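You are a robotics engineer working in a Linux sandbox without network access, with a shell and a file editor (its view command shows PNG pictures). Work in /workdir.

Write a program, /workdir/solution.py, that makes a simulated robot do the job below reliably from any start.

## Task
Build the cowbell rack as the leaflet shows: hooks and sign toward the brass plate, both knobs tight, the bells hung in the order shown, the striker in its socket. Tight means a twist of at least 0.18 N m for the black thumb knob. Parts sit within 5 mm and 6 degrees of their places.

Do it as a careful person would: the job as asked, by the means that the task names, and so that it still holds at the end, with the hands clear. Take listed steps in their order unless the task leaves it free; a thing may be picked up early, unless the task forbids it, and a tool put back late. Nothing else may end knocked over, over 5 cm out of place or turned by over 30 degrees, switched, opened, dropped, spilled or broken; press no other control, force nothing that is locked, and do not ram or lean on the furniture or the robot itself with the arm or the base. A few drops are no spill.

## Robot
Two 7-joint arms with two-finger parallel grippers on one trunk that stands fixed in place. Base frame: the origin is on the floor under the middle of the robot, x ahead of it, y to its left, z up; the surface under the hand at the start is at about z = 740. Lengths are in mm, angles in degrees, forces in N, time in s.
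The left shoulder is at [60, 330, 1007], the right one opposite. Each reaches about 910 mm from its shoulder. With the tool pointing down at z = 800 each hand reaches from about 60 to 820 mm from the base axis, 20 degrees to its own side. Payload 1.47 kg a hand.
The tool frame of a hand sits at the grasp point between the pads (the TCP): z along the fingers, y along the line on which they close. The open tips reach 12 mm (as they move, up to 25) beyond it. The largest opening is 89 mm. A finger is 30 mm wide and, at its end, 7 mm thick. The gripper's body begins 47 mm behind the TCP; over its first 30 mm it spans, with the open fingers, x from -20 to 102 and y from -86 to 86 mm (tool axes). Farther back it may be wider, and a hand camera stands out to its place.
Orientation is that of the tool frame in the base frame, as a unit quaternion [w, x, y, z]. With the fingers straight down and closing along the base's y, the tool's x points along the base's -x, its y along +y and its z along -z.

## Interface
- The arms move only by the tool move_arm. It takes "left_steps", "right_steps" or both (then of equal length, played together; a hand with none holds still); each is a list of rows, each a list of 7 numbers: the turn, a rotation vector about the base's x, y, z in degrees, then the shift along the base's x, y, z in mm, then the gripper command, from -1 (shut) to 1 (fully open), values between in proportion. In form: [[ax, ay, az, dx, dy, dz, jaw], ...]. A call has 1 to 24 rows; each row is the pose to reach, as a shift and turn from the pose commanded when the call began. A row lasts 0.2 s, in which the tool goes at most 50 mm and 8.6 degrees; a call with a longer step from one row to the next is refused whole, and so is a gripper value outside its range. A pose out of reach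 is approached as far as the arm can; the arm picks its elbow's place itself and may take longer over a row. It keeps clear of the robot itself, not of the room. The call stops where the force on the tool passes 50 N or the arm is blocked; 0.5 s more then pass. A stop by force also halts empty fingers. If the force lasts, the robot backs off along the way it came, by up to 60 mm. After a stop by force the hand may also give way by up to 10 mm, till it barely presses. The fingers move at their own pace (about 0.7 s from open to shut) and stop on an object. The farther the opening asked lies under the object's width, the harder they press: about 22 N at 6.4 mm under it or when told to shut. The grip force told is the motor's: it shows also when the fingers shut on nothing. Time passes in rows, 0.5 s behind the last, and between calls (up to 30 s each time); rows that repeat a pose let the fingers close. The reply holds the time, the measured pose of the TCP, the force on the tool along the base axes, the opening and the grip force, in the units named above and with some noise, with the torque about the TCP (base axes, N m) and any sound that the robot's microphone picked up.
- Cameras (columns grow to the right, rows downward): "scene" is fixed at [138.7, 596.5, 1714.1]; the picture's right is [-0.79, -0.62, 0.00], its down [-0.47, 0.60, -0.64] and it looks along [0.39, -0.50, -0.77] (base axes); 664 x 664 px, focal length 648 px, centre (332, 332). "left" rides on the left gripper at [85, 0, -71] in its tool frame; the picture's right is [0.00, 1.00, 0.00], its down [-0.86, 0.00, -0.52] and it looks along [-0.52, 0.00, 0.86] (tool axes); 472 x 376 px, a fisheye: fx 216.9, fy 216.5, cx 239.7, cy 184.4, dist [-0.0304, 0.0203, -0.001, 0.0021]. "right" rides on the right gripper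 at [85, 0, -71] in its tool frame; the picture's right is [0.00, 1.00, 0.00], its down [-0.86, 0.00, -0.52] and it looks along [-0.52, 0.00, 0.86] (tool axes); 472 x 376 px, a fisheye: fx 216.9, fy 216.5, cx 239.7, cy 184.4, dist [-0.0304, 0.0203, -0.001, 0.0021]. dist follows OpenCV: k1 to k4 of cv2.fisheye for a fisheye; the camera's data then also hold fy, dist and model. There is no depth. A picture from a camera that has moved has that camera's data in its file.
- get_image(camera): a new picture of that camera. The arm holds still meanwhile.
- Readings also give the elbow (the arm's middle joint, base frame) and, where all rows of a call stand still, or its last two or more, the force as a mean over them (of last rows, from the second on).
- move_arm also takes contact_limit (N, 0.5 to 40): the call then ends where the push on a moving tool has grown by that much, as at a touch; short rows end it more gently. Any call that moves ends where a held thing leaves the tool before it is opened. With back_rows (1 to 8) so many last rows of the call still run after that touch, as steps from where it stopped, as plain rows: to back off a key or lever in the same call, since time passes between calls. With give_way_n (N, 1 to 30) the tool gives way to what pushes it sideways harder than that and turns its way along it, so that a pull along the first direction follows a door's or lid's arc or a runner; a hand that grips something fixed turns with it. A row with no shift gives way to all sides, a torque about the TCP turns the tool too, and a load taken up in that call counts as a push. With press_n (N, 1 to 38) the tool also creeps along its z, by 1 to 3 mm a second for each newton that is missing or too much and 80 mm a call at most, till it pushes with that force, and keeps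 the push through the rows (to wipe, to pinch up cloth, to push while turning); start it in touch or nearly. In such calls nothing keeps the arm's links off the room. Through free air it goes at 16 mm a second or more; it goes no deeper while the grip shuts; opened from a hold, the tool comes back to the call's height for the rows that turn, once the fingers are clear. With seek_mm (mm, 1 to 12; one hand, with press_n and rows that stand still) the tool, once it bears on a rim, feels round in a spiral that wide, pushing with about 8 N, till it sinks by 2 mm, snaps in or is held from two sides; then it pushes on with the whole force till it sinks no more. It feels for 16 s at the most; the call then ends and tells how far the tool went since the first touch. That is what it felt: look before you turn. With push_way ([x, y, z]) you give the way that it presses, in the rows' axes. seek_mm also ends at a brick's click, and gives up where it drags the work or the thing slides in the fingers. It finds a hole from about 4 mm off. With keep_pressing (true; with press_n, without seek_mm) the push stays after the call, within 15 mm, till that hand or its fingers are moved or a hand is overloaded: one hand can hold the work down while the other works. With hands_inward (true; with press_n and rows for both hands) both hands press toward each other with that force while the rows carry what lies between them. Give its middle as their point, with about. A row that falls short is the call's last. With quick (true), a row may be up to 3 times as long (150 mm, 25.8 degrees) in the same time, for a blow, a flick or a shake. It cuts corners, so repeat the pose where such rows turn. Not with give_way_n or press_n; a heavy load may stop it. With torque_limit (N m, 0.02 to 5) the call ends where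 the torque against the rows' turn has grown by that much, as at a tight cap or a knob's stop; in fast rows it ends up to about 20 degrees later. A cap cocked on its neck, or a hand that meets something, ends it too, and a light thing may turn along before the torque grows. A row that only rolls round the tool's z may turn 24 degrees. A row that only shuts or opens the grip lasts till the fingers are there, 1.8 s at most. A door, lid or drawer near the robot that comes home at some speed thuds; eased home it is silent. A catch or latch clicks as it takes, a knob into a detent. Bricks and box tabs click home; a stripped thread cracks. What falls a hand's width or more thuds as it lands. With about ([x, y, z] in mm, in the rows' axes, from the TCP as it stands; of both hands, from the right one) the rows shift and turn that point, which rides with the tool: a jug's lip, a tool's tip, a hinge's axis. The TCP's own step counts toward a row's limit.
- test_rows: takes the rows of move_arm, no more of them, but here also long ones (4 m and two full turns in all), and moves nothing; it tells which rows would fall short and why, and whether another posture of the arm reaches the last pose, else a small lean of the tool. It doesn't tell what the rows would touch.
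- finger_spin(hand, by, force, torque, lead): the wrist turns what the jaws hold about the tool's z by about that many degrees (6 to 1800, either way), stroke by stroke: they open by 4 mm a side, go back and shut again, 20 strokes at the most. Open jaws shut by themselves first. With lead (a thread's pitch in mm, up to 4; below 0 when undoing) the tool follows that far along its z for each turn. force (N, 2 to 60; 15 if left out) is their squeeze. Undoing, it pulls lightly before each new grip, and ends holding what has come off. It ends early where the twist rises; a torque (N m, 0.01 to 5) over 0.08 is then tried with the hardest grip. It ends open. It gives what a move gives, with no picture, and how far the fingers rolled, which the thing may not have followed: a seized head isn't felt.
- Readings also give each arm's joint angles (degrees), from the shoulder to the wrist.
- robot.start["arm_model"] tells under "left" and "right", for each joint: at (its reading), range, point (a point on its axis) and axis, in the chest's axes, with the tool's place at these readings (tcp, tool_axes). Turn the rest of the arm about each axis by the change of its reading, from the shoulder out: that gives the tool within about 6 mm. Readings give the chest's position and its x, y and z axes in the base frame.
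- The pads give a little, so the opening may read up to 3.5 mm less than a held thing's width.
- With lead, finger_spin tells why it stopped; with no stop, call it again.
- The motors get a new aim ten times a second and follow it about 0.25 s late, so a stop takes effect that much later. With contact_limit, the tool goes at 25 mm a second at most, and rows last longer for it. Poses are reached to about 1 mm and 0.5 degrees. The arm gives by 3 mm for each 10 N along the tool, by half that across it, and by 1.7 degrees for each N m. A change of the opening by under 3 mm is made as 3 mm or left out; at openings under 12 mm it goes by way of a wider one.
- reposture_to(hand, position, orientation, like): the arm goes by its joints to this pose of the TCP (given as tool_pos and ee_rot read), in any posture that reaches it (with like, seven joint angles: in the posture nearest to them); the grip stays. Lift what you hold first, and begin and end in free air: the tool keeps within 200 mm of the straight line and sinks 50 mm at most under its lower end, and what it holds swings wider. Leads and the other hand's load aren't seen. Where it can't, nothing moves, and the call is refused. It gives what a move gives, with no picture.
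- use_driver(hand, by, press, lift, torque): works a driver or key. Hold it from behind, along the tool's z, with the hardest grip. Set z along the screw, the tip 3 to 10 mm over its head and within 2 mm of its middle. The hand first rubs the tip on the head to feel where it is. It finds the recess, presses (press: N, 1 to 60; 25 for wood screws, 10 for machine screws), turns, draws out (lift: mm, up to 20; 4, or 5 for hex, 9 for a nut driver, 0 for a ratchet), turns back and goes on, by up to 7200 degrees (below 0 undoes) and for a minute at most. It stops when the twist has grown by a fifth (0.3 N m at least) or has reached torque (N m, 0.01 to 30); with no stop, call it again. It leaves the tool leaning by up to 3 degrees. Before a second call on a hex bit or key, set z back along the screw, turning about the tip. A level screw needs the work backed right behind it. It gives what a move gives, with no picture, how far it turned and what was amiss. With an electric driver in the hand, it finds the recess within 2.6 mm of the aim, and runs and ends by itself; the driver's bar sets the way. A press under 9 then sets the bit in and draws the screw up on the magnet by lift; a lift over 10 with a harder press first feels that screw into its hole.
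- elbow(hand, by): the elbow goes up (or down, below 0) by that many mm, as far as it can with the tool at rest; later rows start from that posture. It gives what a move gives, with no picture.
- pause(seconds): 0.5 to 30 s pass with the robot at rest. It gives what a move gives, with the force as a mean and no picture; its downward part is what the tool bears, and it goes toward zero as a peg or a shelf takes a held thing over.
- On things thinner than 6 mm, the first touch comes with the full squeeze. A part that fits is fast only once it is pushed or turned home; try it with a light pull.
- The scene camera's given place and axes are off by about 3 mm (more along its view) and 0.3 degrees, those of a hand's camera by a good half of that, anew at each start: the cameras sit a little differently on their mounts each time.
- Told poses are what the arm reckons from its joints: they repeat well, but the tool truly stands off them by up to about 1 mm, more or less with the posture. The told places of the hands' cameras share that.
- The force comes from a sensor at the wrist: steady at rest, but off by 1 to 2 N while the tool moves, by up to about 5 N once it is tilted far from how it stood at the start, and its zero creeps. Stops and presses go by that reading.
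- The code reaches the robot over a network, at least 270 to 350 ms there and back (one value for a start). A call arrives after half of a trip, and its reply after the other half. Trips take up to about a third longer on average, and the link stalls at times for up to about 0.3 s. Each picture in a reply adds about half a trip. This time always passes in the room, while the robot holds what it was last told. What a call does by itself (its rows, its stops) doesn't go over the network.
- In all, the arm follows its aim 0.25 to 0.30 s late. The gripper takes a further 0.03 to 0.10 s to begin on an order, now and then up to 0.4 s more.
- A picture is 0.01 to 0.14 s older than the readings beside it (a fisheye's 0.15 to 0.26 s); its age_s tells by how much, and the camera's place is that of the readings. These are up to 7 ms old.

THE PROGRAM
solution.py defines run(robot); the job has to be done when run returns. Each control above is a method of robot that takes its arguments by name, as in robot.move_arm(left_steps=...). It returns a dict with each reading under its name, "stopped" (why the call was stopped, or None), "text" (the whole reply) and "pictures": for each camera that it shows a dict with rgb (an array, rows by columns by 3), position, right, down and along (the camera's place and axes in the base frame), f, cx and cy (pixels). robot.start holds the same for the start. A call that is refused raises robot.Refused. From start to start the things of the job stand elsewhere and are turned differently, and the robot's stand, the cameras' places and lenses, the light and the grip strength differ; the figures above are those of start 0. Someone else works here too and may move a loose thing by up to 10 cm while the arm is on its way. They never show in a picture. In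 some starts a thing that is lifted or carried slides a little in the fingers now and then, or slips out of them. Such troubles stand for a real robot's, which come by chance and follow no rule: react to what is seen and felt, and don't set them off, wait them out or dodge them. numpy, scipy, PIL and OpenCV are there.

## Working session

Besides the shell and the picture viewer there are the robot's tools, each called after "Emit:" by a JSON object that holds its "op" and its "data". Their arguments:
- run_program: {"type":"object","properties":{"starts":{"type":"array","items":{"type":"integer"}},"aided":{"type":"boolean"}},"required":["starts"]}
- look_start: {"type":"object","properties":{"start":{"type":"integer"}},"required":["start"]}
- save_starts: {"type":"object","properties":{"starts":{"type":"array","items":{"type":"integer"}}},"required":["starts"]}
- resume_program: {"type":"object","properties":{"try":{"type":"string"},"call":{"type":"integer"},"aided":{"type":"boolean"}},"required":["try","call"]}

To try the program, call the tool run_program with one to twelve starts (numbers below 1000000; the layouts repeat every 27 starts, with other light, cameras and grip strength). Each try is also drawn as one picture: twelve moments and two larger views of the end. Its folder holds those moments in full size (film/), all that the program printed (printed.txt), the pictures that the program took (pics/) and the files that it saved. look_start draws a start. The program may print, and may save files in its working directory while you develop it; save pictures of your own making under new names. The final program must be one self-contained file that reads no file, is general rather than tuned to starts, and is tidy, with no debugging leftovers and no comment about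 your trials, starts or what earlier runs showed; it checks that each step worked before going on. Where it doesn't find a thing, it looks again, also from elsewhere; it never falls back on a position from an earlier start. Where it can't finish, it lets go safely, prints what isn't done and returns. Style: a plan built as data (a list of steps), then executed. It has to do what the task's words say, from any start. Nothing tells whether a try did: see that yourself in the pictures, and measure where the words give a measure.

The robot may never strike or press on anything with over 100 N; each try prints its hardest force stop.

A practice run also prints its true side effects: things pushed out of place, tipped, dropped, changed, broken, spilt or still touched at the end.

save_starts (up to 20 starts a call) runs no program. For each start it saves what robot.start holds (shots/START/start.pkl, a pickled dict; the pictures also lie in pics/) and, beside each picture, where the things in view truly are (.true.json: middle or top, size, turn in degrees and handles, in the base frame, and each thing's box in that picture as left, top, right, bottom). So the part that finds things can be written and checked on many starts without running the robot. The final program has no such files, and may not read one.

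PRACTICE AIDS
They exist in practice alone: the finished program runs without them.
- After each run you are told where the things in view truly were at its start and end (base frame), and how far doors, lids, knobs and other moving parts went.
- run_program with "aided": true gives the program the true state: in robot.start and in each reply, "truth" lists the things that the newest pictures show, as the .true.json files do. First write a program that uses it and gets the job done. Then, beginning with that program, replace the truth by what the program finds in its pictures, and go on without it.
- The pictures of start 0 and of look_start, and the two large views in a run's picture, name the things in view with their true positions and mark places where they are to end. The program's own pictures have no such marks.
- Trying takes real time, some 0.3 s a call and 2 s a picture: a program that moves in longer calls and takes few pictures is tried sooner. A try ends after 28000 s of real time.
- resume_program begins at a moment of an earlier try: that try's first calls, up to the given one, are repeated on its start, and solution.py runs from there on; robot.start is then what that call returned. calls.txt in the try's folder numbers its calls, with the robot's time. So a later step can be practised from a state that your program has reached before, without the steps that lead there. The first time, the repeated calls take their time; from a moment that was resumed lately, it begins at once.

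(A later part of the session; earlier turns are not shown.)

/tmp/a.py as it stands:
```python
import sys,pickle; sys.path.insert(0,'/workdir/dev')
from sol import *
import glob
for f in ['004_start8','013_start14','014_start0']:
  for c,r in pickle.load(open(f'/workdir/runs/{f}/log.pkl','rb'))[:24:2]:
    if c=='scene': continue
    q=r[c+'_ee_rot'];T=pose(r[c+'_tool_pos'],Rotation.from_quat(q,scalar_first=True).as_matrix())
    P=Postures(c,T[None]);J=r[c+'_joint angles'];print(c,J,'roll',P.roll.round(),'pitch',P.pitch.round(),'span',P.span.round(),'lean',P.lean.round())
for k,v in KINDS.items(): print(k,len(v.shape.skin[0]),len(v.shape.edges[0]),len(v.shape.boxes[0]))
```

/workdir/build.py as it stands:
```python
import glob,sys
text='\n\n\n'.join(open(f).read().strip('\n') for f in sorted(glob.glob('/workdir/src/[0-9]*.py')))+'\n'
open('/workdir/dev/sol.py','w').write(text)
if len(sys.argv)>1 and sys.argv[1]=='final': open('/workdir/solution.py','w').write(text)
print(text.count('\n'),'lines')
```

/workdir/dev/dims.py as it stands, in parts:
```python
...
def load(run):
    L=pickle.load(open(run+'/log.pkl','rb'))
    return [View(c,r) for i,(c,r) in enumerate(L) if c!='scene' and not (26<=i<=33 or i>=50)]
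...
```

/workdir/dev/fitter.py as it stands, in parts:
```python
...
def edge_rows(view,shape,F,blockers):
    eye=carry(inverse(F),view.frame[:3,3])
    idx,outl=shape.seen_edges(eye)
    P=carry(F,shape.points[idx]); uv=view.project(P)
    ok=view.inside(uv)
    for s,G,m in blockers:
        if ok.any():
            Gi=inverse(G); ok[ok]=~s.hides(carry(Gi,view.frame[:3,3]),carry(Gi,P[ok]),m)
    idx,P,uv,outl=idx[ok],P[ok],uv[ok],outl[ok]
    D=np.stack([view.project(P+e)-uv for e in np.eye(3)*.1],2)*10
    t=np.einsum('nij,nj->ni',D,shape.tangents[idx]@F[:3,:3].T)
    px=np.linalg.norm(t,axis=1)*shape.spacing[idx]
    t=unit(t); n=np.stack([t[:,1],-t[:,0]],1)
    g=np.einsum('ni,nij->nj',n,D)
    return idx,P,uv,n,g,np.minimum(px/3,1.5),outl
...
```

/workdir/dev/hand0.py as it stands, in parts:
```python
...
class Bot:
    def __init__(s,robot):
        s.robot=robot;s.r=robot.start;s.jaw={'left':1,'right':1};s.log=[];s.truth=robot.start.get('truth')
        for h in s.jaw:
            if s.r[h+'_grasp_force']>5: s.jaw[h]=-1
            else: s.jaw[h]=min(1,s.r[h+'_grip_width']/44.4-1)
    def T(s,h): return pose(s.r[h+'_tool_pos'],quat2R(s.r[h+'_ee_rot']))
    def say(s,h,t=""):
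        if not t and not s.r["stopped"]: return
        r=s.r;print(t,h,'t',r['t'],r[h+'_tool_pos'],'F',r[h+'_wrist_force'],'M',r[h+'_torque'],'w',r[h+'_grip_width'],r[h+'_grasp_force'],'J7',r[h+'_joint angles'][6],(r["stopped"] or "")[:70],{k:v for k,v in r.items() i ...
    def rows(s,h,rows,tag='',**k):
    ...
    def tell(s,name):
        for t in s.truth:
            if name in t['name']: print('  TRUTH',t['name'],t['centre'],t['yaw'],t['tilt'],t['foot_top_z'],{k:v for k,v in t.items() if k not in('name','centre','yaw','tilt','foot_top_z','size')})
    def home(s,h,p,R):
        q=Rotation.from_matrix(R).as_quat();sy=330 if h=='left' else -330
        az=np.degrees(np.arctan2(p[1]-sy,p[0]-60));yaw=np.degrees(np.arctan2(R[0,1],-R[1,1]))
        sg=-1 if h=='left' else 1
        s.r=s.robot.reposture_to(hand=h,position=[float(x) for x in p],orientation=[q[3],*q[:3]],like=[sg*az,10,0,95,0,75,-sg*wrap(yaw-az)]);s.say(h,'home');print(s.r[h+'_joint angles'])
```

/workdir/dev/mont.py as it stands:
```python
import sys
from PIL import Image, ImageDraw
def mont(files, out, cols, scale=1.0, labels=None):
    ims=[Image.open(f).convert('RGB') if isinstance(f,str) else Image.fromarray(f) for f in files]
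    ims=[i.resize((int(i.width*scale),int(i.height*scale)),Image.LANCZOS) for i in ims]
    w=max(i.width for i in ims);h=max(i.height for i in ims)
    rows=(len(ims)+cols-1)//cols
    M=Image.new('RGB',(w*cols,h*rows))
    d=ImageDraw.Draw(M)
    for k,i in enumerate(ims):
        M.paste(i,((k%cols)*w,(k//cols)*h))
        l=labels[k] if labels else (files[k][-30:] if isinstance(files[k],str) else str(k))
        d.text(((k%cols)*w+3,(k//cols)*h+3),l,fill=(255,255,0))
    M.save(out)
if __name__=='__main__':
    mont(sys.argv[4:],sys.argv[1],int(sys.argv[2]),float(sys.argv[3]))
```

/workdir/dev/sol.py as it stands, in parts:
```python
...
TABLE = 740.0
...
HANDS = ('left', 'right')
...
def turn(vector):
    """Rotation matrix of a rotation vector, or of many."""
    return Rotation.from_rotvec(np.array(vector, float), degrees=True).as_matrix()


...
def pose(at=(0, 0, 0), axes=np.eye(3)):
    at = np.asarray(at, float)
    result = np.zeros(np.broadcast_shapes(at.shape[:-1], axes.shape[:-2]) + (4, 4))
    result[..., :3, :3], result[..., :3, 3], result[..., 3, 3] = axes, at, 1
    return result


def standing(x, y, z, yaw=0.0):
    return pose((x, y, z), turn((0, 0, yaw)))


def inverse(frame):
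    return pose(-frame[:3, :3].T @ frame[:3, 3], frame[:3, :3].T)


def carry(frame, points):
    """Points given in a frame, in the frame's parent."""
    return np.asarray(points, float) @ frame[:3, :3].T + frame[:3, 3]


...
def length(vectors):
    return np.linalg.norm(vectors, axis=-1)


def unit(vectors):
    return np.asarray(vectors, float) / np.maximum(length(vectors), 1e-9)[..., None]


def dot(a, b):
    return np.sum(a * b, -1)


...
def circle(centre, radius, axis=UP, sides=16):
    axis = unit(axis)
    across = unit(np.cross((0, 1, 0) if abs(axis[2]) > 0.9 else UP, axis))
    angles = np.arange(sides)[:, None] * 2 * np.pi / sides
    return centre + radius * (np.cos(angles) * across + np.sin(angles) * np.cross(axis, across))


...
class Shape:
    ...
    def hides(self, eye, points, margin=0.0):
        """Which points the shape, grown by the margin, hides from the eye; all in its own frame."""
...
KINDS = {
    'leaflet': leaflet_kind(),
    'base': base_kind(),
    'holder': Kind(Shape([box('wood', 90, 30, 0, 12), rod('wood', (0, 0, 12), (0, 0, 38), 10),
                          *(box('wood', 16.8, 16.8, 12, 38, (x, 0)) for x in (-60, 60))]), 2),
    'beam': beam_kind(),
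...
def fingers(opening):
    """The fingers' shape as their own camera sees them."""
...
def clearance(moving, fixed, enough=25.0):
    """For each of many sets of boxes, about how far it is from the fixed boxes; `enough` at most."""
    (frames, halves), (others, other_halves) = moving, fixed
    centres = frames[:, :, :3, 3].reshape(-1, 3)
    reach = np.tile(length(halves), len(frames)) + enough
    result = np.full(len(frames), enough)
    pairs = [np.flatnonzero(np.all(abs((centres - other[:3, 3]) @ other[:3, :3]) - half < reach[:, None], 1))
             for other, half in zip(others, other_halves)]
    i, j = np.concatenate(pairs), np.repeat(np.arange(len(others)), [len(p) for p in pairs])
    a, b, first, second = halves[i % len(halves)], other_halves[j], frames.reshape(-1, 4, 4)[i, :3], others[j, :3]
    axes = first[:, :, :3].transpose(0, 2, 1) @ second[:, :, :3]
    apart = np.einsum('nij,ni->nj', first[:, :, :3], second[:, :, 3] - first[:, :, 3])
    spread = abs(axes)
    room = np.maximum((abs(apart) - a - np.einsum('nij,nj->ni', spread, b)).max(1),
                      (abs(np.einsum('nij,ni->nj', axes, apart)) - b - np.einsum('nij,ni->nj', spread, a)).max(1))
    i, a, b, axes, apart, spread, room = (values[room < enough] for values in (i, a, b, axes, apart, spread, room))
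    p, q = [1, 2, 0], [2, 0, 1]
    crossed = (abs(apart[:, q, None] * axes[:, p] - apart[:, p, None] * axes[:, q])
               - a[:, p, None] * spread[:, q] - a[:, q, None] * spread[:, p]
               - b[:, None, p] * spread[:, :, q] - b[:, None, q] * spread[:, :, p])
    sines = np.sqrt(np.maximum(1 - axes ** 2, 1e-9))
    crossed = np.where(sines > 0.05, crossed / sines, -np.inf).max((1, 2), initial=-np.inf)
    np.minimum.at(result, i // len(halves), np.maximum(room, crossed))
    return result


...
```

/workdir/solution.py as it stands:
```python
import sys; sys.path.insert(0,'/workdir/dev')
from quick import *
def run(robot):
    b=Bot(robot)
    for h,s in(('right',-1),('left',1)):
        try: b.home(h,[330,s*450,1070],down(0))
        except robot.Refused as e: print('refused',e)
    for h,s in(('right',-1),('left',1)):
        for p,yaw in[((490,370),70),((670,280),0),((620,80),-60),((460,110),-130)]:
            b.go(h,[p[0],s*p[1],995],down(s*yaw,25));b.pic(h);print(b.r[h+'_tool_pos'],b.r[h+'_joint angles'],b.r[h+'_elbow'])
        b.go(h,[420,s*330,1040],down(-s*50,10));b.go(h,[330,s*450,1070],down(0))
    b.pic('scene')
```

```bash
cd /workdir; sed -i "s/'004_start8',//" /tmp/a.py; python /tmp/a.py; wc -l src/*
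```

```text
left [15.0, 28.7, -29.2, 100.8, 16.7, 54.8, -4.1] roll [7.] pitch [53.] span [504.] lean [0.]
left [18.2, 13.9, -32.1, 91.7, 7.6, 76.2, 2.2] roll [7.] pitch [76.] span [536.] lean [0.]
left [34.4, 37.6, -8.0, 64.9, 5.6, 77.2, -64.8] roll [-62.] pitch [77.] span [606.] lean [1.]
right [0.1, 23.4, 1.9, 103.1, -1.1, 53.4, 2.4] roll [-2.] pitch [53.] span [498.] lean [0.]
right [-20.2, 2.4, 16.2, 116.6, 20.8, 51.8, -67.3] roll [68.] pitch [52.] span [446.] lean [20.]
right [13.4, 46.0, 49.1, 74.5, -54.3, 66.6, 70.8] roll [-55.] pitch [54.] span [577.] lean [20.]
right [12.7, 47.2, 50.1, 75.3, -56.1, 66.1, 72.0] roll [-55.] pitch [52.] span [575.] lean [20.]
right [-94.8, 41.2, 95.3, 133.6, -48.4, 61.7, 30.4] roll [5.] pitch [45.] span [355.] lean [0.]
right [-98.5, 60.7, 118.3, 127.7, -50.1, 91.4, -72.8] roll [116.] pitch [66.] span [378.] lean [0.]
right [-114.6, -49.0, 126.9, 66.5, 37.7, 81.1, 19.0] roll [-37.] pitch [74.] span [599.] lean [0.]
right [-114.8, -48.9, 128.8, 68.4, 36.8, 78.6, 19.2] roll [-37.] pitch [71.] span [595.] lean [0.]
right [-44.4, -20.0, 45.7, 131.3, -11.6, 54.9, 76.1] roll [-89.] pitch [60.] span [388.] lean [25.]
right [-38.1, 29.2, 68.3, 102.6, -17.0, 45.8, -28.0] roll [53.] pitch [47.] span [501.] lean [25.]
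left [-45.5, -20.5, 46.5, 131.3, -10.6, 54.9, 75.7] roll [89.] pitch [60.] span [388.] lean [25.]
left [-38.6, 29.5, 68.8, 102.8, -17.2, 45.6, -27.9] roll [-53.] pitch [47.] span [500.] lean [25.]
leaflet 279 1076 2
base 284 880 5
holder 248 772 4
beam 323 1260 14
first post 260 388 2
second post 260 388 2
striker 215 1072 4
sign 270 332 1
red bell 297 660 5
yellow bell 297 610 5
green bell 300 574 5
white bell 298 534 5
first knob 194 480 2
second knob 194 480 2
   23 src/00_head.py
   68 src/10_geometry.py
  228 src/20_shapes.py
  115 src/30_robot.py
  434 total
```

```bash
cd /workdir; cat > src/40_vision.py <<'E'
# ---------------------------------------------------------------------------------------------------- vision

# Colours against the table's: the means and spreads of log(red / green), log(blue / green) and log(brightness).
COLOURS = {
    'table': [((0, 0, 0), (0.1, 0.1, 0.3))],
}
CONTRAST = np.array([[0.33, 0.34, 0.33], [0.8, -0.8, 0], [0.35, 0.35, -0.7]], np.float32)

# How far a fit may shift (mm) and turn (degrees) a thing, along and about the axes of its anchor.
RESTING = (5, 5, 0.3, 0.1, 0.1, 5)
FITTED = (2, 2, 1, 1, 1, 2)
LOOSE = (5, 5, 5, 8, 8, 8)
PINCHED = (4, 0.25, 4, 0.25, 6, 0.25)


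def twist(values):
    return pose(values[:3], turn(values[3:6]))


@dataclass(eq=False)
class Guess:
    """Where a thing is thought to be, and how far off that may be; the anchor is level at its middle if not given."""
    name: str
    frame: np.ndarray
    freedom: tuple = RESTING
    anchor: np.ndarray = None

    def __post_init__(self):
        self.shape = KINDS[self.name].shape
        if self.anchor is None:
            self.anchor = pose(carry(self.frame, self.shape.middle))

    def moved(self, values):
        return self.anchor @ twist(values) @ inverse(self.anchor) @ self.frame


class Mount:
    """How a camera truly sits against its told place, and how well that is known."""

    def __init__(self):
        self.error, self.information = np.zeros(6), np.diag(1 / np.array([2, 2, 2, 0.25, 0.25, 0.25]) ** 2)
        self.table_colour = np.array([-0.25, -0.15, 4.8])


class View:
    """A hand camera's picture. `screens` are the robot's own parts in it, as (shape, pose, margin)."""

    def __init__(self, picture, mount, screens):
        self.lens, self.mount, self.screens = picture, mount, screens
        left, _, right = np.linalg.svd(np.array([picture[key] for key in ('right', 'down', 'along')], float).T)
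        self.told = pose(picture['position'], left @ right)
        rgb = np.asarray(picture['rgb'], np.float32)
        self.image = cv2.GaussianBlur(rgb @ CONTRAST.T, (0, 0), 0.6)
        rows, columns = np.indices(rgb.shape[:2])
        x, y = (columns + 0.5 - picture['cx']) / picture['f'], (rows + 0.5 - picture['cy']) / picture['fy']
        angles = np.interp(np.hypot(x, y), self.spread(np.linspace(0, 1.5, 80)), np.linspace(0, 1.5, 80))
        self.rays = np.dstack([unit(np.dstack([x, y])) * np.sin(angles)[..., None], np.cos(angles)])[1::3, 1::3]
        self.valid = (np.hypot(x, y) < 1.05) & (rows > 2) & (y < 0.555)
        self.clear = self.valid & ~self.covered(screens)
        self.colours = self.classify(np.log(cv2.GaussianBlur(rgb, (0, 0), 0.8) + 10))

    @property
    def frame(self):
        return self.told @ twist(self.mount.error)

    def spread(self, angles):
        return angles * np.polyval([*self.lens['dist'][::-1], 1], angles ** 2)

    def project(self, points, frame):
        local = (points - frame[:3, 3]) @ frame[:3, :3]
        aside = np.maximum(np.hypot(local[..., 0], local[..., 1]), 1e-9)
        scale = self.spread(np.minimum(np.arctan2(aside, local[..., 2]), 1.5)) / aside
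        focus, centre = (self.lens['f'], self.lens['fy']), (self.lens['cx'] - 0.5, self.lens['cy'] - 0.5)
        return local[..., :2] * scale[..., None] * focus + centre

    @staticmethod
    def pick(image, pixels):
        """The image's values at the pixels."""
        column, row = np.moveaxis(np.rint(pixels).astype(int), -1, 0)
        return image[row.clip(0, image.shape[0] - 1), column.clip(0, image.shape[1] - 1)]

    def covered(self, screens):
        """Which pixels show one of the shapes."""
        frame = self.frame
        mask = hidden(frame[:3, 3], carry(frame, 3000 * self.rays.reshape(-1, 3)), screens)
        mask = mask.reshape(self.rays.shape[:2]).repeat(3, 0).repeat(3, 1)
        return np.pad(mask, 2, 'edge')[2:, 2:][:self.valid.shape[0], :self.valid.shape[1]]

    def classify(self, logs):
        """For each colour, how likely it is at each pixel."""
        tones = np.dstack([logs[..., 0] - logs[..., 1], logs[..., 2] - logs[..., 1], logs.mean(2)])
        rays, samples = self.rays @ self.frame[:3, :3].T, tones[1::3, 1::3]
        spots = self.frame[:3, 3] + rays * ((self.frame[2, 3] - TABLE) / np.maximum(-rays[..., 2:], 1e-3))
        bare = (self.clear[1::3, 1::3] & (abs(spots[..., 0] - 700) < 400) & (abs(spots[..., 1]) < 700)
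                & np.all(abs(samples - self.mount.table_colour) < (0.2, 0.3, 1.2), 2) & (samples[..., 0] < -0.08))
        if bare.sum() > 400:
            self.mount.table_colour = np.median(samples[bare], 0)
        self.tones = tones = (tones - self.mount.table_colour).astype(np.float32)
        likely = {name: sum(np.exp(-0.5 * np.sum(((tones - np.float32(mean)) / np.float32(spread)) ** 2, 2))
                            / np.float32(np.prod(spread)) for mean, spread in blobs)
                  for name, blobs in COLOURS.items()}
        total = sum(likely.values()) + 0.3
        return {name: value / total for name, value in likely.items()}

    def shows(self, points, frame, screens):
        """The pixels of the points, and which of them can be seen."""
        pixels = self.project(points, frame)
        seen = self.pick(self.valid, pixels)
        seen[seen] = ~hidden(frame[:3, 3], points[seen], [*self.screens, *screens])
        return pixels, seen

    def edges(self, shape, place, frame, screens, reach):
        """A shape's edge points that show, and the picture's edges near them.

        Gives the points, how a point's shift moves it across its edge in the picture, the offsets and strengths
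        of the picture's edges, and each point's weight.
        """
        points, steps, first, second, creased = shape.edges
        rays = carry(inverse(place), frame[:3, 3]) - points
        first, second = dot(rays, first) > 0, dot(rays, second) > 0
        index = np.flatnonzero((first != second) | (creased & first & second))
        pixels, seen = self.shows(carry(place, points[index]), frame, [(shape, place, -0.15), *screens])
        points, steps, pixels = carry(place, points[index[seen]]), steps[index[seen]], pixels[seen]
        if len(points) < 8:
            return None
        slopes = np.stack([self.project(points + 0.1 * axis, frame) - pixels for axis in np.eye(3)], 2) * 10
        along = np.einsum('nij,nj->ni', slopes, steps @ place[:3, :3].T)
        across = unit(along)[:, ::-1] * (1, -1)
        offsets = np.arange(-reach - 1.5, reach + 1.6, 0.5)
        lines = pixels[:, None] + offsets[:, None] * across[:, None]
        profile = sum(cv2.remap(self.image, np.float32(lines + side * unit(along)[:, None]), None, cv2.INTER_CUBIC,
                                borderMode=cv2.BORDER_REPLICATE) for side in (-1.3, 0, 1.3)) / 3
        change = length(profile[:, 4:] - profile[:, :-4])
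        before, here, after = change[:, :-2], change[:, 1:-1], change[:, 2:]
        peak = (here > before) & (here >= after)
        offsets = offsets[3:-3] + peak * 0.25 * (before - after) / np.minimum(before - 2 * here + after, -1e-6)
        contrast = (here / np.sqrt(np.maximum(profile[:, 3:-3, 0] + 30, 20)) / 1.6) ** 3
        strength = peak * contrast / (contrast + 1)
        best = np.argsort(-strength, 1)[:, :4]
        return (points, np.einsum('ni,nij->nj', across, slopes), np.take_along_axis(offsets, best, 1),
                np.take_along_axis(strength, best, 1), np.minimum(length(along) / 3, 1.5))


def hidden(eye, points, screens):
    result = np.zeros(len(points), bool)
    for shape, frame, margin in screens:
        back = inverse(frame)
        result |= shape.hides(carry(back, eye), carry(back, points), margin)
    return result


def screens_of(things, leave_out=()):
    return [(KINDS[name].shape, frame, -0.1) for name, frame in things.items() if name not in leave_out]


def fit(views, guesses, things, calibrate=False, reach=6):
    """The poses at which the guessed things' edges best meet those in the views; the other things may hide them."""
    mounts = list(dict.fromkeys(view.mount for view in views))
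    first_mount = 6 * len(guesses)
    first_view = first_mount + 6 * len(mounts)
    freedom = np.concatenate([guess.freedom for guess in guesses] + [np.full(6 * len(mounts), 1e-3)]
                             + [np.full(3 * len(views), 0.35)])
    prior, values = np.diag(1 / freedom ** 2), np.zeros(len(freedom))
    slots = {mount: first_mount + 6 * i + np.arange(6) for i, mount in enumerate(mounts)}
    for mount in mounts if calibrate else ():
        prior[np.ix_(slots[mount], slots[mount])] = mount.information

    def rates(points, slopes, frame):
        local = slopes @ frame[:3, :3]
        return np.c_[local, np.radians(np.cross(carry(inverse(frame), points), local))]

    for span, wide, narrow in ((reach, reach / 2, 1.8), (4, 1.5, 1), (3, 1, 0.7), (2, 0.6, 0.5)):
        now = {**things, **{guess.name: guess.moved(values[6 * i:]) for i, guess in enumerate(guesses)}}
        blocks = []
        for (v, view), (i, guess) in product(enumerate(views), enumerate(guesses)):
            own = first_view + 3 * v + np.arange(3)
            frame = view.told @ twist(view.mount.error + values[slots[view.mount]]) @ pose(values[own])
            found = view.edges(guess.shape, now[guess.name], frame, screens_of(now, [guess.name]), span)
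            if found:
                points, slopes, *rest = found
                camera = -rates(points, slopes, frame)
                blocks.append((np.r_[6 * i + np.arange(6), slots[view.mount], own],
                               np.c_[rates(points, slopes, guess.anchor), camera, camera[:, :3]], *rest))
        step = np.zeros(len(values))
        for scatter in np.linspace(wide, narrow, 5):
            information, pull = prior.copy(), -prior @ values
            for columns, rate, offsets, strength, weight in blocks:
                belief = strength * np.exp(-0.5 * ((offsets - (rate @ step[columns])[:, None]) / scatter) ** 2)
                belief *= weight[:, None] / (belief.sum(1, keepdims=True) + 0.25) / (4 * scatter ** 2)
                information[np.ix_(columns, columns)] += (rate.T * belief.sum(1)) @ rate
                pull[columns] += rate.T @ dot(belief, offsets)
            step = np.linalg.solve(information, pull)
        values += step
    for mount in mounts if calibrate else ():
        mount.error = mount.error + values[slots[mount]]
        mount.information = np.linalg.inv(np.linalg.inv(information)[np.ix_(slots[mount], slots[mount])])
    return [guess.moved(values[6 * i:]) for i, guess in enumerate(guesses)]
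E
python build.py; cat > dev/data.py <<'E'
import sys,pickle,json; sys.path.insert(0,'/workdir/dev')
from sol import *
from mont import mont
np.set_printoptions(suppress=True,precision=2,linewidth=170)
def tool(r,h): return pose(r[h+'_tool_pos'],Rotation.from_quat(r[h+'_ee_rot'],scalar_first=True).as_matrix())
def views_of(L,mounts=None):
    mounts=mounts or {h:Mount() for h in HANDS}
    return [View(r['pictures'][c],mounts[c],[(fingers(round(r[c+'_grip_width'])),tool(r,c),1.)]) for c,r in L if c!='scene']
def truth_of(items):
    out={};seen=set()
    for t in items:
        key=(t['name'],tuple(t['centre']))
        if key in seen: continue
        seen.add(key);n=t['name']
        k=[k for k in KINDS if k not in out and (k.split()[0] in n.split() if 'bell' in k else k.split()[-1] in n.split())]
        if not k: continue
        F=standing(*t['centre'][:2],t['foot_top_z'][0],t['yaw'])
        out[k[0]]=F@pose((0,21.5,0)) if k[0]=='beam' else F
    if 'holder' not in out and 'striker' in out: out['holder']=out['striker']@standing(0,0,-12,90)
    return out
def draw(v,things,scale=2,gamma=.8,only=None):
    im=cv2.resize(v.lens['rgb'][:315],None,fx=scale,fy=scale,interpolation=cv2.INTER_CUBIC);im=((im/255.)**gamma*255).astype('u1')
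    for n,F in things.items():
        if only and n not in only: continue
        e=v.edges(KINDS[n].shape,F,v.frame,screens_of(things,[n]),2)
        for u in v.project(e[0],v.frame) if e else []: cv2.circle(im,tuple(np.rint((u+.5)*scale-.5).astype(int)),0,(0,255,255),-1)
    return im
E
cat > /tmp/a.py <<'E'
from data import *
import time
D={};out={}
for s in range(12):
    L=pickle.load(open(f'/workdir/runs/014_start{s}/log.pkl','rb'));t0=time.time()
    V=views_of(L);T=truth_of([t for c,r in L for t in r['truth']]);t1=time.time()
    F=dict(zip(T,fit(V,[Guess(n,f) for n,f in T.items()],{},True)))
    e=np.array([F[n][:3,3]-T[n][:3,3] for n in T])
    print(s,len(T),round(t1-t0,1),round(time.time()-t1,1),V[0].mount.error,V[4].mount.error,e.mean(0),abs(e).max(0),V[0].mount.table_colour,V[4].mount.table_colour)
    out[s]=(F,V[0].mount.error,V[4].mount.error)
    for v in V:
        for n,f in F.items():
            P,N,C=KINDS[n].shape.skin;W=carry(f,P);face=dot(unit(v.frame[:3,3]-W),N@f[:3,:3].T)
            px,seen=v.shows(W,v.frame,[(KINDS[n].shape,f,-.15)]+screens_of(F,[n]));seen&=face>.25
            for c in set(C): D.setdefault((c,n.split()[-1]),[]).append(v.pick(v.tones,px[seen&(C==c)]))
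        g=np.random.default_rng(0).uniform((480,-500,740),(950,550,740),(300,3));px,seen=v.shows(g,v.frame,[(a,b,4.) for a,b,_ in screens_of(F)]);seen&=(g[:,0]<760)|('leaflet' in F)
        D.setdefault(('table',''),[]).append(v.pick(v.tones,px[seen]))
pickle.dump({k:np.vstack(v) for k,v in D.items()},open('/workdir/v/tones.pkl','wb'));pickle.dump(out,open('/workdir/v/fits14.pkl','wb'))
E
cd dev; PYTHONPATH=. python /tmp/a.py
```

```text
639 linesTraceback (most recent call last):
  File "/tmp/a.py", line 1, in <module>
    from data import *
  File "/workdir/dev/data.py", line 2, in <module>
    from sol import *
  File "/workdir/dev/sol.py", line 11, in <module>
    import cv2
ModuleNotFoundError: No module named 'cv2'
```

```bash
cd /workdir; echo $PYTHONPATH; cp /tmp/a.py dev/t_tones.py; python dev/t_tones.py
```

```text
0 14 0.3 1.0 [ 1.37  0.8  -2.98  0.03  0.13  0.09] [-1.12 -0.58 -0.91 -0.07 -0.13  0.03] [-0.07 -0.82 -0.01] [0.98 1.38 0.53] [-0.16 -0.07  4.71] [-0.16 -0.07  4.78]
1 13 0.3 0.9 [-0.14  0.57 -2.76  0.41 -0.03  0.01] [-0.98 -0.81 -0.12  0.13 -0.06 -0.05] [-0.23 -0.91 -0.01] [1.1  2.06 0.53] [-0.15 -0.09  4.87] [-0.22 -0.04  4.94]
2 14 0.3 1.0 [ 1.2   0.83 -0.11  0.14 -0.32  0.3 ] [-1.92 -0.28  1.79  0.03  0.05  0.05] [-0.54 -0.61  0.  ] [2.92 2.36 0.66] [-0.11 -0.11  4.71] [-0.11 -0.11  4.65]
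3 14 0.3 0.9 [ 0.9   0.71  1.18 -0.09 -0.08 -0.09] [-0.23  0.09  0.4  -0.01  0.01 -0.11] [-0.26  0.19  0.  ] [0.99 0.81 0.65] [-0.1  -0.11  4.76] [-0.11 -0.11  4.77]
4 14 0.3 1.0 [ 1.19  0.02 -5.24  0.05  0.02  0.07] [ 1.49  0.84  1.22 -0.03 -0.04  0.06] [-0.46  1.06 -0.01] [1.39 1.77 0.42] [-0.1  -0.22  4.61] [-0.1  -0.2   4.85]
5 14 0.2 0.9 [ 2.91  1.93  0.54  0.28 -0.21 -0.06] [ 0.06  0.22 -1.36  0.07  0.08 -0.16] [ 0.55 -0.63 -0.  ] [1.26 1.66 0.56] [-0.09 -0.12  4.56] [-0.11 -0.07  4.93]
6 14 0.2 0.9 [-0.48  0.62 -2.25  0.27  0.1  -0.04] [ 0.3   0.47  0.95  0.09 -0.1  -0.16] [-0.89  0.65 -0.  ] [1.29 1.29 0.58] [-0.11 -0.09  4.83] [-0.13 -0.09  4.7 ]
7 14 0.2 1.0 [ 0.99 -0.39 -0.24 -0.05 -0.14 -0.22] [ 2.94  0.97 -0.36  0.12 -0.1   0.03] [-0.72 -0.38 -0.  ] [1.57 1.04 0.51] [-0.15 -0.09  4.66] [-0.23 -0.06  4.67]
8 14 0.2 0.9 [-0.56 -0.62 -0.58  0.12 -0.03  0.17] [ 0.83  0.79  1.1  -0.14  0.07  0.06] [ 0.69 -0.04 -0.  ] [1.32 1.01 0.57] [-0.19 -0.02  4.83] [-0.16 -0.08  4.72]
9 14 0.2 1.0 [ 1.17  2.    0.69  0.08 -0.34  0.44] [ 1.48  0.67  2.51 -0.02 -0.16  0.02] [-0.53  0.97  0.  ] [1.06 1.75 0.44] [-0.16 -0.11  4.75] [-0.17 -0.12  4.77]
10 14 0.3 1.0 [-0.18  0.83  0.25  0.08  0.01  0.15] [ 0.98  0.75 -0.98  0.04 -0.26  0.13] [-0.26 -0.58 -0.  ] [0.95 1.27 0.72] [-0.12 -0.13  4.65] [-0.14 -0.12  4.64]
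11 14 0.3 1.0 [ 0.13  0.57  1.61  0.16 -0.17  0.27] [ 0.06 -0.06 -3.82  0.09 -0.14  0.02] [ 0.14  1.76 -0.  ] [0.73 2.42 0.63] [-0.11 -0.19  4.64] [-0.2  -0.15  4.63]
```

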